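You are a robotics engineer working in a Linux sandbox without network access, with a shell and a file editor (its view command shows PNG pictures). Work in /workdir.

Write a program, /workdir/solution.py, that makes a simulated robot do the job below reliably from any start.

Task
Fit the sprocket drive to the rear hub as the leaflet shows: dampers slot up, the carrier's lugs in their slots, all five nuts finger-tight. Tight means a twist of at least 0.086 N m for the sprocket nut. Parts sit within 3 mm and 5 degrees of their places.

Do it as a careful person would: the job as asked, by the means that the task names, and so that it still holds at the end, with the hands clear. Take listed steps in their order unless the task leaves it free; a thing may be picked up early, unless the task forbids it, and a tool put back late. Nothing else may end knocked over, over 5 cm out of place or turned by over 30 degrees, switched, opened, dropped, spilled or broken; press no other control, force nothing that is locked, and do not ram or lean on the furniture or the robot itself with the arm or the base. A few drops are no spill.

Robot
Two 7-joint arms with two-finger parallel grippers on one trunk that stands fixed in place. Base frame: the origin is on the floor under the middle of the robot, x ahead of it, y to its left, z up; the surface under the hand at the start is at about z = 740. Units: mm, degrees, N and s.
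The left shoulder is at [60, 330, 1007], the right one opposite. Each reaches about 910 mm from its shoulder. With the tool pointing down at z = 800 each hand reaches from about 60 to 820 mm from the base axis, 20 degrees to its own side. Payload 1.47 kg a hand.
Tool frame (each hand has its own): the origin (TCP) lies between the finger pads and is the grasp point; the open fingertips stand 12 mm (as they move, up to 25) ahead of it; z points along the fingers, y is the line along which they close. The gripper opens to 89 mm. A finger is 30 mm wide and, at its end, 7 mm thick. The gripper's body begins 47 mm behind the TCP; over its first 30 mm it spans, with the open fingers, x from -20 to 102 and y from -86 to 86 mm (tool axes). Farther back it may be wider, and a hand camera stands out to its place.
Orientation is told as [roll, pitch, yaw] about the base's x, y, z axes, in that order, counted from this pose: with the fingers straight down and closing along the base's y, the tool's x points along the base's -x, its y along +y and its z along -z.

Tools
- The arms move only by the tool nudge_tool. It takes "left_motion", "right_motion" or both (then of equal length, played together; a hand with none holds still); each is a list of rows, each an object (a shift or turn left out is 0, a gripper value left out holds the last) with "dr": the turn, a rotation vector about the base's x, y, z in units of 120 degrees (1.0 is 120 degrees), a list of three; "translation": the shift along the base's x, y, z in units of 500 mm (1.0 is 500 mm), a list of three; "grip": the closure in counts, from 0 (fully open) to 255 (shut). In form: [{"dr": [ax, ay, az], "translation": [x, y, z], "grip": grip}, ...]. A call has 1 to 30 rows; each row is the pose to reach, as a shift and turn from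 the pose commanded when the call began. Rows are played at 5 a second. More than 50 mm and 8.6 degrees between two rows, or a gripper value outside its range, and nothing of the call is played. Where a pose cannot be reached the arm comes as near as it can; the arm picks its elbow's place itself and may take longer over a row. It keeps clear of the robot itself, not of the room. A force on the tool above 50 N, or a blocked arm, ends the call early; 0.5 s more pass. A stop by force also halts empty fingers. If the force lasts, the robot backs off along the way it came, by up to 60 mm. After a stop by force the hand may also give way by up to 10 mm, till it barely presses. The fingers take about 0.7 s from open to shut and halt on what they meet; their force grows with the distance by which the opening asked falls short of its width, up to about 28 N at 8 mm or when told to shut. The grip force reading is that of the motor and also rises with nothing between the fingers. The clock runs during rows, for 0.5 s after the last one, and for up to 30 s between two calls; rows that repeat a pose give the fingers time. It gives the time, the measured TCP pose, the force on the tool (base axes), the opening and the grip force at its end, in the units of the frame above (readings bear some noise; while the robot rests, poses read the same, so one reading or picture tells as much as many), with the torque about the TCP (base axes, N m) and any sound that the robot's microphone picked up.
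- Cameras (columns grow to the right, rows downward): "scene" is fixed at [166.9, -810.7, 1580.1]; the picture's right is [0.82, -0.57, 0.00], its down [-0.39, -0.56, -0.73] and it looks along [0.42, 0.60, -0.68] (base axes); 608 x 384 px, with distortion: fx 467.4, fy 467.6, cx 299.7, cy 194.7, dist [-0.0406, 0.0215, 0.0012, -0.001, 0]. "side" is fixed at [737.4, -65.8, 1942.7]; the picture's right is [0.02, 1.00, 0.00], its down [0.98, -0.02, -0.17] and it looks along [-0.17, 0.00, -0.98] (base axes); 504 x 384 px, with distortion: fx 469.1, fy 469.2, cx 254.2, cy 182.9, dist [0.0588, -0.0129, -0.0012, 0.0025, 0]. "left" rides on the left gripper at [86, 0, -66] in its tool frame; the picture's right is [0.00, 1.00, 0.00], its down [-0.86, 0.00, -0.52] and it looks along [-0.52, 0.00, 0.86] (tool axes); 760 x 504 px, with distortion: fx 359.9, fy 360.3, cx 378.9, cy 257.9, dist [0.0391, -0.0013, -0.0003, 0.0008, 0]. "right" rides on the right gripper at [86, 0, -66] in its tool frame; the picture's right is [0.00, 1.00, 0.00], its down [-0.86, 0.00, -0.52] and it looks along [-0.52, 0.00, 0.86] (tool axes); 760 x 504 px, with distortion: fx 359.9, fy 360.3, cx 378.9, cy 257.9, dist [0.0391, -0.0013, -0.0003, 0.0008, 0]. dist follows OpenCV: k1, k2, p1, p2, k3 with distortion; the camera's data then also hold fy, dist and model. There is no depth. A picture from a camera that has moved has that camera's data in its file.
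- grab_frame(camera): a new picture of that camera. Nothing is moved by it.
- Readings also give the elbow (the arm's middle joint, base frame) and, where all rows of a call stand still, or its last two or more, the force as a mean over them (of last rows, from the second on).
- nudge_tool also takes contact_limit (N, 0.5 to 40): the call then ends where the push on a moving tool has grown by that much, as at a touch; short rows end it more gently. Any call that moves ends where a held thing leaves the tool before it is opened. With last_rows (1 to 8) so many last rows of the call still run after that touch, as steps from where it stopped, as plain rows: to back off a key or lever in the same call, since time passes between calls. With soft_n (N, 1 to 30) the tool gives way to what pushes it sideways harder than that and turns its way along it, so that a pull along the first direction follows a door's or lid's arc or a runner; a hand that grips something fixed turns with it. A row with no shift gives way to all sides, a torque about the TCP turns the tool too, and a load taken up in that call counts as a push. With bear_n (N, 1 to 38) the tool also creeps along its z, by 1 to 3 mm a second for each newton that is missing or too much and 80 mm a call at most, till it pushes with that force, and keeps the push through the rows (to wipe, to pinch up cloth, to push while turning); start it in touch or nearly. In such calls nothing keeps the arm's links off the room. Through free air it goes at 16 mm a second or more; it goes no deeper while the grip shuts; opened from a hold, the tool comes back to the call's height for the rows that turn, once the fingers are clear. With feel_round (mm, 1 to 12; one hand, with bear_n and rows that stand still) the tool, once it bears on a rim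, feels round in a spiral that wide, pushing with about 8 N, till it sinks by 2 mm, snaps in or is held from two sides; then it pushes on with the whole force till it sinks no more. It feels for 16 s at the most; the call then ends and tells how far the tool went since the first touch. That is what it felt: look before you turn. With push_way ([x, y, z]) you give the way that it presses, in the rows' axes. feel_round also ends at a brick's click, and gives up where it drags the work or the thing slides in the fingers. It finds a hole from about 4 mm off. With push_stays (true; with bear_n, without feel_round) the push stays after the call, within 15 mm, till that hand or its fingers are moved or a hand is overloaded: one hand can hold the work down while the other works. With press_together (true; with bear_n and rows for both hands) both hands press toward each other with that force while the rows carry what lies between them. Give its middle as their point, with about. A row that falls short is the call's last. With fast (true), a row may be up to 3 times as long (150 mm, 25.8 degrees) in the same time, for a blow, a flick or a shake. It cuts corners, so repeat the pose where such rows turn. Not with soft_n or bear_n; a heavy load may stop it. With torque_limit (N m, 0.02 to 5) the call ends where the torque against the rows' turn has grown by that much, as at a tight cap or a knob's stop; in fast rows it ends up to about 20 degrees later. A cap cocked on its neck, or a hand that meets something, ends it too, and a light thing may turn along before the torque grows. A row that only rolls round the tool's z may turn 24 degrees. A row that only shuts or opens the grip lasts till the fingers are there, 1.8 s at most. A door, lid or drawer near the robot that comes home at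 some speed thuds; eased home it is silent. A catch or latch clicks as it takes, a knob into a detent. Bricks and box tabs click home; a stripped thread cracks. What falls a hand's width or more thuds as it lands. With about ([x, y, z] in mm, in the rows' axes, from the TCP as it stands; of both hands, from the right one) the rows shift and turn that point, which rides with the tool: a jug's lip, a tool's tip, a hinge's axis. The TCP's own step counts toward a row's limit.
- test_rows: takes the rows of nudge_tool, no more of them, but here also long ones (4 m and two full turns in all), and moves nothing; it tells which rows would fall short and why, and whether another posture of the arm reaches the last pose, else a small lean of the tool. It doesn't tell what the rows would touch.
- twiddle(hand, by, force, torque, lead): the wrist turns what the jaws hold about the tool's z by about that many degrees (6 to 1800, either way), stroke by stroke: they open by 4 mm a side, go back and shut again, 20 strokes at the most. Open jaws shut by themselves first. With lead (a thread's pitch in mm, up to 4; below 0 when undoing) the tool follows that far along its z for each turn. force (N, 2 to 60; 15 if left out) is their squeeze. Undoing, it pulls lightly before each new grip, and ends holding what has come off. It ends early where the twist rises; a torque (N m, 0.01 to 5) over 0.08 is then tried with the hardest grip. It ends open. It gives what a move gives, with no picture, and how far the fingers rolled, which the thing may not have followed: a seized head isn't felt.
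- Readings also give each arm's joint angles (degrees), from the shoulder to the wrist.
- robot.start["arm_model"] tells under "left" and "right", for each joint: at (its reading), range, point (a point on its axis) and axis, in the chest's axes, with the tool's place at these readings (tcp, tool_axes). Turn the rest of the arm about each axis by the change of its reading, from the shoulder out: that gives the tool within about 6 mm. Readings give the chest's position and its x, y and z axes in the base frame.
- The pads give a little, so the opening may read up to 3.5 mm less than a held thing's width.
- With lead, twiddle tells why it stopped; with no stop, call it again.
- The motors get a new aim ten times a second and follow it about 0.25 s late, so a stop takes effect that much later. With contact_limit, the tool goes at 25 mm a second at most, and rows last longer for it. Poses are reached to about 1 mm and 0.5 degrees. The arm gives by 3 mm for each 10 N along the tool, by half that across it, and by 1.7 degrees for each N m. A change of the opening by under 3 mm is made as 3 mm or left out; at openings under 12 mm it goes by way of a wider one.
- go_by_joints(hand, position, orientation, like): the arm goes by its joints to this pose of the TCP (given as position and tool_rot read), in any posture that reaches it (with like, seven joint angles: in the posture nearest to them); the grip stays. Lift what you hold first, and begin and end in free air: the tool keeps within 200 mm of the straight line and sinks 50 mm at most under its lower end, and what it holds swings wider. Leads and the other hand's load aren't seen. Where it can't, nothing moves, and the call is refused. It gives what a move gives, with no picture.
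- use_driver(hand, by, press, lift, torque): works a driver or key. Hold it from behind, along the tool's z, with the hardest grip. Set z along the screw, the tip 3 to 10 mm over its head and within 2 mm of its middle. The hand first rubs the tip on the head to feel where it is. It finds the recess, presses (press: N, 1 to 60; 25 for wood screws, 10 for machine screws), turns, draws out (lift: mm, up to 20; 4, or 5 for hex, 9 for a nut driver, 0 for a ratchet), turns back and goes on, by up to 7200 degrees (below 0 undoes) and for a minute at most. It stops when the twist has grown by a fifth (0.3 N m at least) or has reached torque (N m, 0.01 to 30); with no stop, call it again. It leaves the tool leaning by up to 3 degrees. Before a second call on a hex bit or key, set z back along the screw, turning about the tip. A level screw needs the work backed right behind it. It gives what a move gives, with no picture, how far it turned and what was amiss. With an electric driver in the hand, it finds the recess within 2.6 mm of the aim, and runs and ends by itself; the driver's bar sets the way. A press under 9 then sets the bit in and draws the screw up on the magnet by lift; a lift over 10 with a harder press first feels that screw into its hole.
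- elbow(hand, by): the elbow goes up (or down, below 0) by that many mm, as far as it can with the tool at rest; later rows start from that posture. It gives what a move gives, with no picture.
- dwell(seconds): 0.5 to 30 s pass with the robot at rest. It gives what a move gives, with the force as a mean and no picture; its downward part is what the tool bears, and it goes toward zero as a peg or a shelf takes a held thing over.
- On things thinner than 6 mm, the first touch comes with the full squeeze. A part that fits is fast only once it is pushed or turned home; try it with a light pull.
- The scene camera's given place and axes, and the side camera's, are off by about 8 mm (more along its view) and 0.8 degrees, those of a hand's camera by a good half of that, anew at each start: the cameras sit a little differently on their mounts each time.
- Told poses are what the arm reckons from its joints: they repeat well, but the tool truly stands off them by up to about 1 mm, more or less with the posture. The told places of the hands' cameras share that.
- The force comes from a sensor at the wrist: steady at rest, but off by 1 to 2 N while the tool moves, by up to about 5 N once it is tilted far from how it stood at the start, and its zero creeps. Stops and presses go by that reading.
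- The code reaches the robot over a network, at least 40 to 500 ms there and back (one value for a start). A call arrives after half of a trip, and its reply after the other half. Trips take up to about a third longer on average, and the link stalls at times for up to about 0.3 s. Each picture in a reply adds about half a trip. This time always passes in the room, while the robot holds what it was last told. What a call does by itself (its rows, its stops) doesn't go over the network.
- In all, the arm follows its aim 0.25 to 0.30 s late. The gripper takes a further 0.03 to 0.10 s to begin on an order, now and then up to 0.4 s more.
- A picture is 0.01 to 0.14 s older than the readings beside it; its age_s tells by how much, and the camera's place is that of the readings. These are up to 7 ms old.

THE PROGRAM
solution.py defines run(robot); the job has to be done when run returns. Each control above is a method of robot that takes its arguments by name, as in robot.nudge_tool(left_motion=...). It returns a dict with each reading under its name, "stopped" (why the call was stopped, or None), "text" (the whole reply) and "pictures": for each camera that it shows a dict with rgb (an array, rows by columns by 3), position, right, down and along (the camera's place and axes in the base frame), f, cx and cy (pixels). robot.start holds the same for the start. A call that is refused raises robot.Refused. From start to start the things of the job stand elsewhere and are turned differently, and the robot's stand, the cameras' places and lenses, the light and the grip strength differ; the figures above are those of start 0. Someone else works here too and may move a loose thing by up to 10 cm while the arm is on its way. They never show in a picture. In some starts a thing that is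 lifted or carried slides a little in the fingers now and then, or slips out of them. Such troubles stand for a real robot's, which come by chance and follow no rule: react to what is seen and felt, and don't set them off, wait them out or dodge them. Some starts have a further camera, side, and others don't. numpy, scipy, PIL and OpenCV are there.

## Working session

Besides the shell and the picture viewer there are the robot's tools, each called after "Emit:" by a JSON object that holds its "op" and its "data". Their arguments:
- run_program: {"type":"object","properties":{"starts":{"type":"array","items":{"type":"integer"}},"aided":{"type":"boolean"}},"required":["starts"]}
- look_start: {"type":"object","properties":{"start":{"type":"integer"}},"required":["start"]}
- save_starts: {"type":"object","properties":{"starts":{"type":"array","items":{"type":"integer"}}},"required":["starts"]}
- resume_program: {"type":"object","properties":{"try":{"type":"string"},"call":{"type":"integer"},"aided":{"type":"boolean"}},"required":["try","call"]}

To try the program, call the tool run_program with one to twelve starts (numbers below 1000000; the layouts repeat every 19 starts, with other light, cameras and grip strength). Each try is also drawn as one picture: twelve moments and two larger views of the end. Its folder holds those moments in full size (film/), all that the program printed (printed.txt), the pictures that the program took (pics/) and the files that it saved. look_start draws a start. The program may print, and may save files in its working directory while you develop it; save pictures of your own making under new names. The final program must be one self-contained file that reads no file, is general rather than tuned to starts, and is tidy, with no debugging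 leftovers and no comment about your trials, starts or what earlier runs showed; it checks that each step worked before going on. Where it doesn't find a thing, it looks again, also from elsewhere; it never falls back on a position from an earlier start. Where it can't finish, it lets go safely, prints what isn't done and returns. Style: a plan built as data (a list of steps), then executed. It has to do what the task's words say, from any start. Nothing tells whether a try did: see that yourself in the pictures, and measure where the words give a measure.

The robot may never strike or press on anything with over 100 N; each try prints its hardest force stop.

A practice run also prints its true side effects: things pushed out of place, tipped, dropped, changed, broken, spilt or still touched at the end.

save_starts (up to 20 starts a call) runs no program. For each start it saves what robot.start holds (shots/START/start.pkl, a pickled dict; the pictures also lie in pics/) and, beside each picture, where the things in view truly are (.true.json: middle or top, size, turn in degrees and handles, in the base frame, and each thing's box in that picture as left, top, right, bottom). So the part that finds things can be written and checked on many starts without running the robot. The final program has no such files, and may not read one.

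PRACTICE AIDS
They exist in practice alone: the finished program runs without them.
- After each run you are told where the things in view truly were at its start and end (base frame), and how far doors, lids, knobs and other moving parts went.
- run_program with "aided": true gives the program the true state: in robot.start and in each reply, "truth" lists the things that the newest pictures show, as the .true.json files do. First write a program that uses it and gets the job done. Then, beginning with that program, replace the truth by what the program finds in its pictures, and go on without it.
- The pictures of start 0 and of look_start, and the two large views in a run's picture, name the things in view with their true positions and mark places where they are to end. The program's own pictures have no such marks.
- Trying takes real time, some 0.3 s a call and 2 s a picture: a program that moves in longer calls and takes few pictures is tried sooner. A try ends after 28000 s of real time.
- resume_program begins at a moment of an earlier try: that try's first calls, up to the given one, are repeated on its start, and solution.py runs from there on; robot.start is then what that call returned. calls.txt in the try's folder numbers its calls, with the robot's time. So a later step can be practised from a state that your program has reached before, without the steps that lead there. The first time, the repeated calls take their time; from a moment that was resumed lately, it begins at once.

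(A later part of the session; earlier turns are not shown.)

```bash
cd /workdir && wc -l src/*.py && cat mk.sh st.sh lc.sh && ls
```

```text
  110 src/a_geometry.py
   61 src/b_shapes.py
  162 src/c_parts.py
  223 src/d_views.py
  164 src/e_finding.py
  202 src/f_arms.py
  269 src/g_bench.py
  202 src/h_handling.py
  239 src/i_steps.py
   45 src/j_plan.py
 1677 total
#!/bin/sh
# mk.sh [extra files]: builds solution.py with the logging wrapper
cd /workdir; cat src/*.py "$@" dev/logwrap.py > solution.py; python3 -m py_compile solution.py; date
#!/bin/sh
# st.sh NNN [width] [maxlines] [start]: troubles in each start of a run
for d in /workdir/runs/$1_start${4:-*}; do echo "== $(basename $d) $(grep '^real' $d/printed.txt) $(grep -c 'drive is fitted' $d/printed.txt)"; awk '/^  #/{n=$1} /^Could|^Not done|Error|Traceback|~ bench p|passed its limit/ || (/~ move/ && !/tilt 0 lean [0-9]+ w/) {print n, $0}' $d/printed.txt | sed -E "s/\.0([],])/\1/g; s/, /,/g; s/'//g; s/ +~ (bench )?/ /; s/gone \[\] //; s/ new \[\]//; s/Could not [^:]*:/!/; s/reconsider.*->/=>/; s/0\.([0-9])/.\1/g; s/nudge.*(passed its limit at [0-9]+).*/\1/" | cut -c1-${2:-130} | head -${3:-40}; done
#!/bin/sh
# lc.sh NNN start from to : log between two calls
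awk -v a=$3 -v b=$4 '/^  #/{n=substr($1,2)+0} n>=a&&n<=b' /workdir/runs/$1_start$2/printed.txt | sed -E "s/nudge//; s/ t [0-9.]+//; s/, /,/g; s/'contact_limit': /cl/; s/stopped in row ([0-9]+) \((left|right) hand\):/@\1/; s/; the commanded pose is now the measured one//; s/ M \[[^]]*\]/${5:+&}/; s/\[-?0\.[0-9],-?0\.[0-9],(-?[0-9.]+)\] F/\1 F/; s/  */ /g"
__pycache__
dev
e.py
ed.py
lc.sh
lg.sh
mk.sh
pics
runs
shots
solution.py
src
src_018
src_019
st.sh
start0
summ.py
v
```

```bash
cd /workdir && cat src/i_steps.py src/j_plan.py
```

```text
# ---------------------------------------------------------------- the assembly

class Fitter(Handler):
    """The job's actions: each checks its result, raises Setback if it is amiss, and may be repeated."""

    def take_stock(self):
        views = self.survey()
        for arm in self.arms:
            mount_roughly([view for view in views if view.mount is arm.mount][1:5])
        found = find(HUB, blobs(views, HUB), views, [], 1)
        if not found:
            raise Setback("the hub is not to be seen")
        hubs = []
        for arm in reversed(self.arms):
            self.use(arm)
            hub, fit = mount_exactly(self.views_of(found[0].frame, ALL_SIDES), found[0].frame)
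            if fit < 0.45:
                raise Setback(f"the {arm.name} camera does not show the hub where it was expected")
            hubs.append(hub)
        self.arm.bias += (hubs[0][:3, 3] - hubs[1][:3, 3]) * [1, 1, 0]
        self.arm.aim = self.arm.tool
        self.bench = Bench(hubs[0], views)

    def make_room(self):
        """Moves away the small parts that the hands could not get at under the mounted sprocket."""
        bench, seats = self.bench, any_turn(raised(self.bench.hub, 20))

        def moves():
            for part in bench.lying(COLLAR) + bench.lying(NUT):
                later = bench.obstacles(part, sprocket_on=True)
                tall = later[later[:, 2] > TABLE_Z + 45]
                if apart(part.frame, bench.hub) < 220 and not direct_moves(self.arms, part, seats, tall, least_room=10):
                    yield from relay_moves(self.arms, part, seats, bench)

        for _ in range(NUT.count + COLLAR.count):
            for kind in list(bench.astray):
                self.look_for(kind)
            move = self.pick(moves)
            if move is None:
                return
            self.put_down(move.goal)

    def hover(self, seat, height):
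        """Brings the held part over its seat and looks how it lies in the hand; gives the tool's pose at the seat."""
        arm, held, kind = self.arm, self.arm.held, self.arm.held.kind
        self.carry(raised(seat, height) @ inverse(held.frame))
        views, depth = [arm.look().in_hand()], 0 if kind.round else 6
        starts = search(kind.shape, [held.frame], views, grid((6, 0.5), (0, 1), (depth, 0.5)))
        frame, fit = best_fit(kind.shape, starts, views, (4, 0.3, depth, 0.3, 4, 1))
        if kind is DAMPER:      # black rubber looks a little smaller than it is, and so farther off
            frame = moved(frame, [1.1, 0, -0.8])
        slid = length(offset(held.frame, frame)[:3]) > 2.2
        if fit < 0.25 or (slid and kind is NUT):
            raise Setback(f"the {kind.name} has shifted in the fingers")
        if slid:
            held.frame = frame
        tool = seat @ inverse(held.frame)
        arm.go(raised(tool, height - 3), step=3)
        return tool

    def measure(self, part, views, depth=2):
        """Fits a mounted part anew, up to that far higher or lower than it was."""
        shape, covers = part.kind.shape, self.bench.covers(without=part)
        guesses = [part.frame @ pose(yaw=yaw) for yaw in (range(0, 60, 10) if part.kind is NUT else [0])]
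        starts = search(shape, guesses, views, grid((3, 1), (3, 1), (depth, 1)), covers)
        frame, fit = best_fit(shape, starts, views, (2, 2, 2, 1, 1, 5), covers)
        if fit < (NUT.least_fit if part.kind is NUT else 0.4):
            raise Loss(part)
        part.frame = frame
        return frame

    def check_seat(self, kind, seat):
        part = self.bench.on_hub(kind)[0]
        if not is_seated(self.measure(part, self.views_of(self.bench.hub)), seat):
            raise Loss(part)

    def set_damper(self, number):
        bench = self.bench
        if len(bench.on_hub(DAMPER)) > number:
            return
        pockets = [bench.hub @ pose(yaw=36 + yaw) @ pose([POCKET_RADIUS, 0, DAMPER_SEAT]) for yaw in FIFTHS]
        empty = [pocket for pocket in pockets if all(apart(pocket, part.frame) > 20 for part in bench.on_hub(DAMPER))]
        seat = self.fetch(DAMPER, empty, slack=21)
        if seat is not None:
            arm, tool = self.arm, self.hover(seat, 32)
            unloaded = arm.load()
            arm.touch(raised(tool, 11), limit=8)
            if not arm.press(unloaded, 0, tool[2, 3] + 13, hardest=20) and arm.tool[2, 3] > tool[2, 3] + 19:
                raise Setback("the damper does not enter its pocket")
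            bench.mounted.append(Part(DAMPER, seat))
            arm.let_go(38, lift=52)

    def press_damper(self, number):
        damper = self.bench.on_hub(DAMPER)[number]
        arm, tool = self.approach(damper, grasps((0, 180), 22, 19, 19), 26)
        unloaded = arm.load()
        arm.touch(tool, limit=6, step=5)
        home = arm.press(unloaded, 24, tool[2, 3] + 1.5)
        absent = arm.tool[2, 3] < tool[2, 3] - 8
        arm.go(raised(tool, 45), step=15)
        if absent:
            raise Loss(damper)
        if not home:
            raise Setback("the damper stands proud of its pocket")

    def set_carrier(self):
        bench = self.bench
        if bench.on_hub(CARRIER):
            return
        seat = self.fetch(CARRIER, [bench.hub @ pose([0, 0, CARRIER_SEAT], 36 + yaw) for yaw in FIFTHS])
        if seat is not None:
            arm, tool = self.arm, self.hover(seat, 76)
            unloaded = arm.load()
            arm.touch(tool, limit=8, step=5)
            if not arm.press(unloaded, 14, tool[2, 3] + 2.0):
                raise Setback("the carrier's lugs do not go into the slots")
            bench.mounted.append(Part(CARRIER, seat))
            arm.let_go(60)

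    def check_carrier(self):
        self.check_seat(CARRIER, raised(self.bench.hub, CARRIER_SEAT))

    def on_carrier(self, height, yaw=0.0, radius=0.0):
        """An upright pose in the carrier's frame."""
        carrier = self.bench.on_hub(CARRIER)[0].frame
        return pose(carrier[:3, 3], yaw_of(carrier) + yaw) @ pose([radius, 0, height])

    def views_of_carrier(self):
        """Views of the hub, by which the carrier is followed: it has some play in the dampers."""
        carrier, views = self.bench.on_hub(CARRIER)[0], self.views_of(self.bench.hub)
        carrier.frame, _ = refine(CARRIER.shape, carrier.frame, views, (1, 1, 0, 0, 0, 2),
                                  [part.cover for part in self.bench.mounted if part.kind in (HUB, SPROCKET, NUT)])
        return views

    def lay_sprocket(self):
        """The sprocket is carried by its inner ring, so it can only be laid on top of the boss, off centre."""
        if self.bench.on_hub(SPROCKET):
            return
        seat = self.fetch(SPROCKET, [self.on_carrier(CARRIER_TOP, yaw) for yaw in FIFTHS], slack=20)
        if seat is not None:
            arm = self.arm
            outward = (seat @ inverse(arm.held.frame))[:2, 3] - seat[:2, 3]
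            seat = moved(seat, np.r_[8 * outward / length(outward), 0])
            tool = self.hover(seat, 40)
            arm.touch(raised(tool, -3), limit=6, step=4)
            if arm.tool[2, 3] > tool[2, 3] + 8:
                raise Setback("the sprocket met something above the carrier")
            self.bench.mounted.append(Part(SPROCKET, seat))
            arm.let_go(49)

    def seat_sprocket(self):
        """Slides the sprocket by its rim till it drops over the boss and the studs."""
        sprocket = self.bench.on_hub(SPROCKET)[0]
        for _ in range(4):
            frame = self.measure(sprocket, self.views_of_carrier(), depth=20)
            seat = min((self.on_carrier(SPROCKET_SEAT, yaw) for yaw in FIFTHS),
                       key=lambda seat: length(turn_between(seat, frame)))
            if is_seated(frame, seat):
                return
            rims = [grasp._replace(cost=-apart(frame @ grasp.tool, seat))
                    for grasp in grasps((90, -90), -4, 21.3, 30, radius=93.7, places=FIFTHS)]
            arm, tool = self.approach(sprocket, rims, 20)
            if not arm.touch(tool, limit=5, step=5) and abs(arm.grip(0) - 21.3) < 3.5:
                tool = seat @ inverse(frame) @ tool
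                arm.play(arm.way([at_height(tool, arm.aim[2, 3] + 1)] * 3 + [raised(tool, -2)], step=1.0))
                sprocket.frame = seat
            arm.let_go(30)
        raise Setback("the sprocket does not go down over the studs")

    def start_nut(self, number):
        if len(self.bench.on_hub(NUT)) > number:
            return
        stud = self.on_carrier(CARRIER_TOP, 36 + 144 * number, STUD_RADIUS)
        seat = self.fetch(NUT, any_turn(stud), slack=0)
        arm, tool = self.arm, self.hover(seat, 10)
        arm.touch(raised(tool, -8), limit=4, step=2)
        if not -4.5 < arm.tool[2, 3] - tool[2, 3] < 2.2:
            raise Setback("the nut does not sit on its stud")
        arm.held = None
        self.bench.mounted.append(Part(NUT, seat))
        self.screw_home()

    def screw_home(self):
        """Turns the nut between the fingers; true if it came tight."""
        stops = (self.arm.screw(1800, THREAD_PITCH, NUT_TORQUE) for _ in range(3))
        stopped = next(filter(None, stops), "")
        self.arm.go(raised(self.arm.aim, 40), step=10)
        return "torque asked for" in stopped

    def tighten_nut(self, number):
        arm, tool = self.approach(self.bench.on_hub(NUT)[number], [grasp._replace(opening=28) for grasp in NUT.grasps], 16)
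        if arm.touch(tool, limit=5, step=4):
            raise Setback("the fingers do not go over the nut")
        if not self.screw_home():
            raise Setback("the nut does not come tight")

    def check_nut(self, number):
        """Looks whether the nut is down on the sprocket, and turns it on if it is not."""
        nut = self.bench.on_hub(NUT)[number]
        for _ in range(3):
            if self.measure(nut, self.views_of_carrier(), depth=11)[2, 3] < self.on_carrier(NUT_SEAT)[2, 3] + 2:
                return
            self.tighten_nut(number)
        raise Setback("the nut does not run down its stud")

    def set_collar(self):
        if self.bench.on_hub(COLLAR):
            return
        seat = self.fetch(COLLAR, any_turn(at_height(self.bench.hub, self.on_carrier(CARRIER_TOP)[2, 3])))
        if seat is not None:
            arm, tool = self.arm, self.hover(seat, 33)
            unloaded = arm.load()
            arm.touch(tool, limit=5)
            if not arm.press(unloaded, 6, tool[2, 3] + 2.5, hardest=30):
                raise Setback("the collar does not slide down the axle")
            self.bench.mounted.append(Part(COLLAR, seat))
            arm.let_go(arm.grasp.opening)

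    def check_collar(self):
        self.check_seat(COLLAR, self.on_carrier(CARRIER_TOP))

    def stand_clear(self):
        for arm in self.arms:
            arm.park()

    def recover(self):
        """Frees the working hand: it backs off, puts back what it holds and goes aside."""
        arm = self.arm
        arm.play(arm.way([arm.tool, raised(arm.tool, 30)], step=4))
        arm.check_hold()
        if arm.held:
            self.put_down(self.source)
        arm.park()


def is_seated(frame, seat):
    return length(offset(seat, frame)[:3]) < 2.2 and tilt_of(frame) < 4


# ---------------------------------------------------------------- the plan

Step = namedtuple("Step", "words actions arguments", defaults=[()])
TRIES = 8

FREE_THE_HAND = Step("free the hand", [Fitter.recover])
PLAN = [
    Step("find the hub and the parts", [Fitter.take_stock]),
    Step("move small parts away from the hub", [Fitter.make_room]),
    *(Step(f"fit damper {n + 1}, slot up", [Fitter.set_damper, Fitter.press_damper], (n,)) for n in range(5)),
    Step("set the carrier's lugs into the slots", [Fitter.set_carrier, Fitter.check_carrier]),
    Step("lower the sprocket over the studs", [Fitter.lay_sprocket, Fitter.seat_sprocket]),
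    *(Step(f"screw on nut {n + 1}", [Fitter.start_nut, Fitter.check_nut], (n,)) for n in range(5)),
    *(Step(f"tighten nut {n + 1}", [Fitter.tighten_nut], (n,)) for n in range(5)),
    Step("slide the collar onto the axle", [Fitter.set_collar, Fitter.check_collar]),
    Step("take the hands clear", [Fitter.stand_clear]),
]


def attempt(robot, fitter, step):
    """Does the step once; true if it worked."""
    try:
        for action in step.actions:
            action(fitter, *step.arguments)
    except (Setback, robot.Refused) as trouble:
        print(f"Could not {step.words}: {trouble}.")
        if isinstance(trouble, Loss):
            fitter.bench.lose(trouble.part)
        return False
    return True


def run(robot):
    fitter = Fitter(robot)
    for index, step in enumerate(PLAN):
        for _ in range(TRIES):
            if attempt(robot, fitter, step):
                break
            any(attempt(robot, fitter, FREE_THE_HAND) for _ in range(TRIES))
        else:
            print("Not done: " + "; ".join(step.words for step in PLAN[index:-1]) + ".")
            return
    print("The sprocket drive is fitted.")
```

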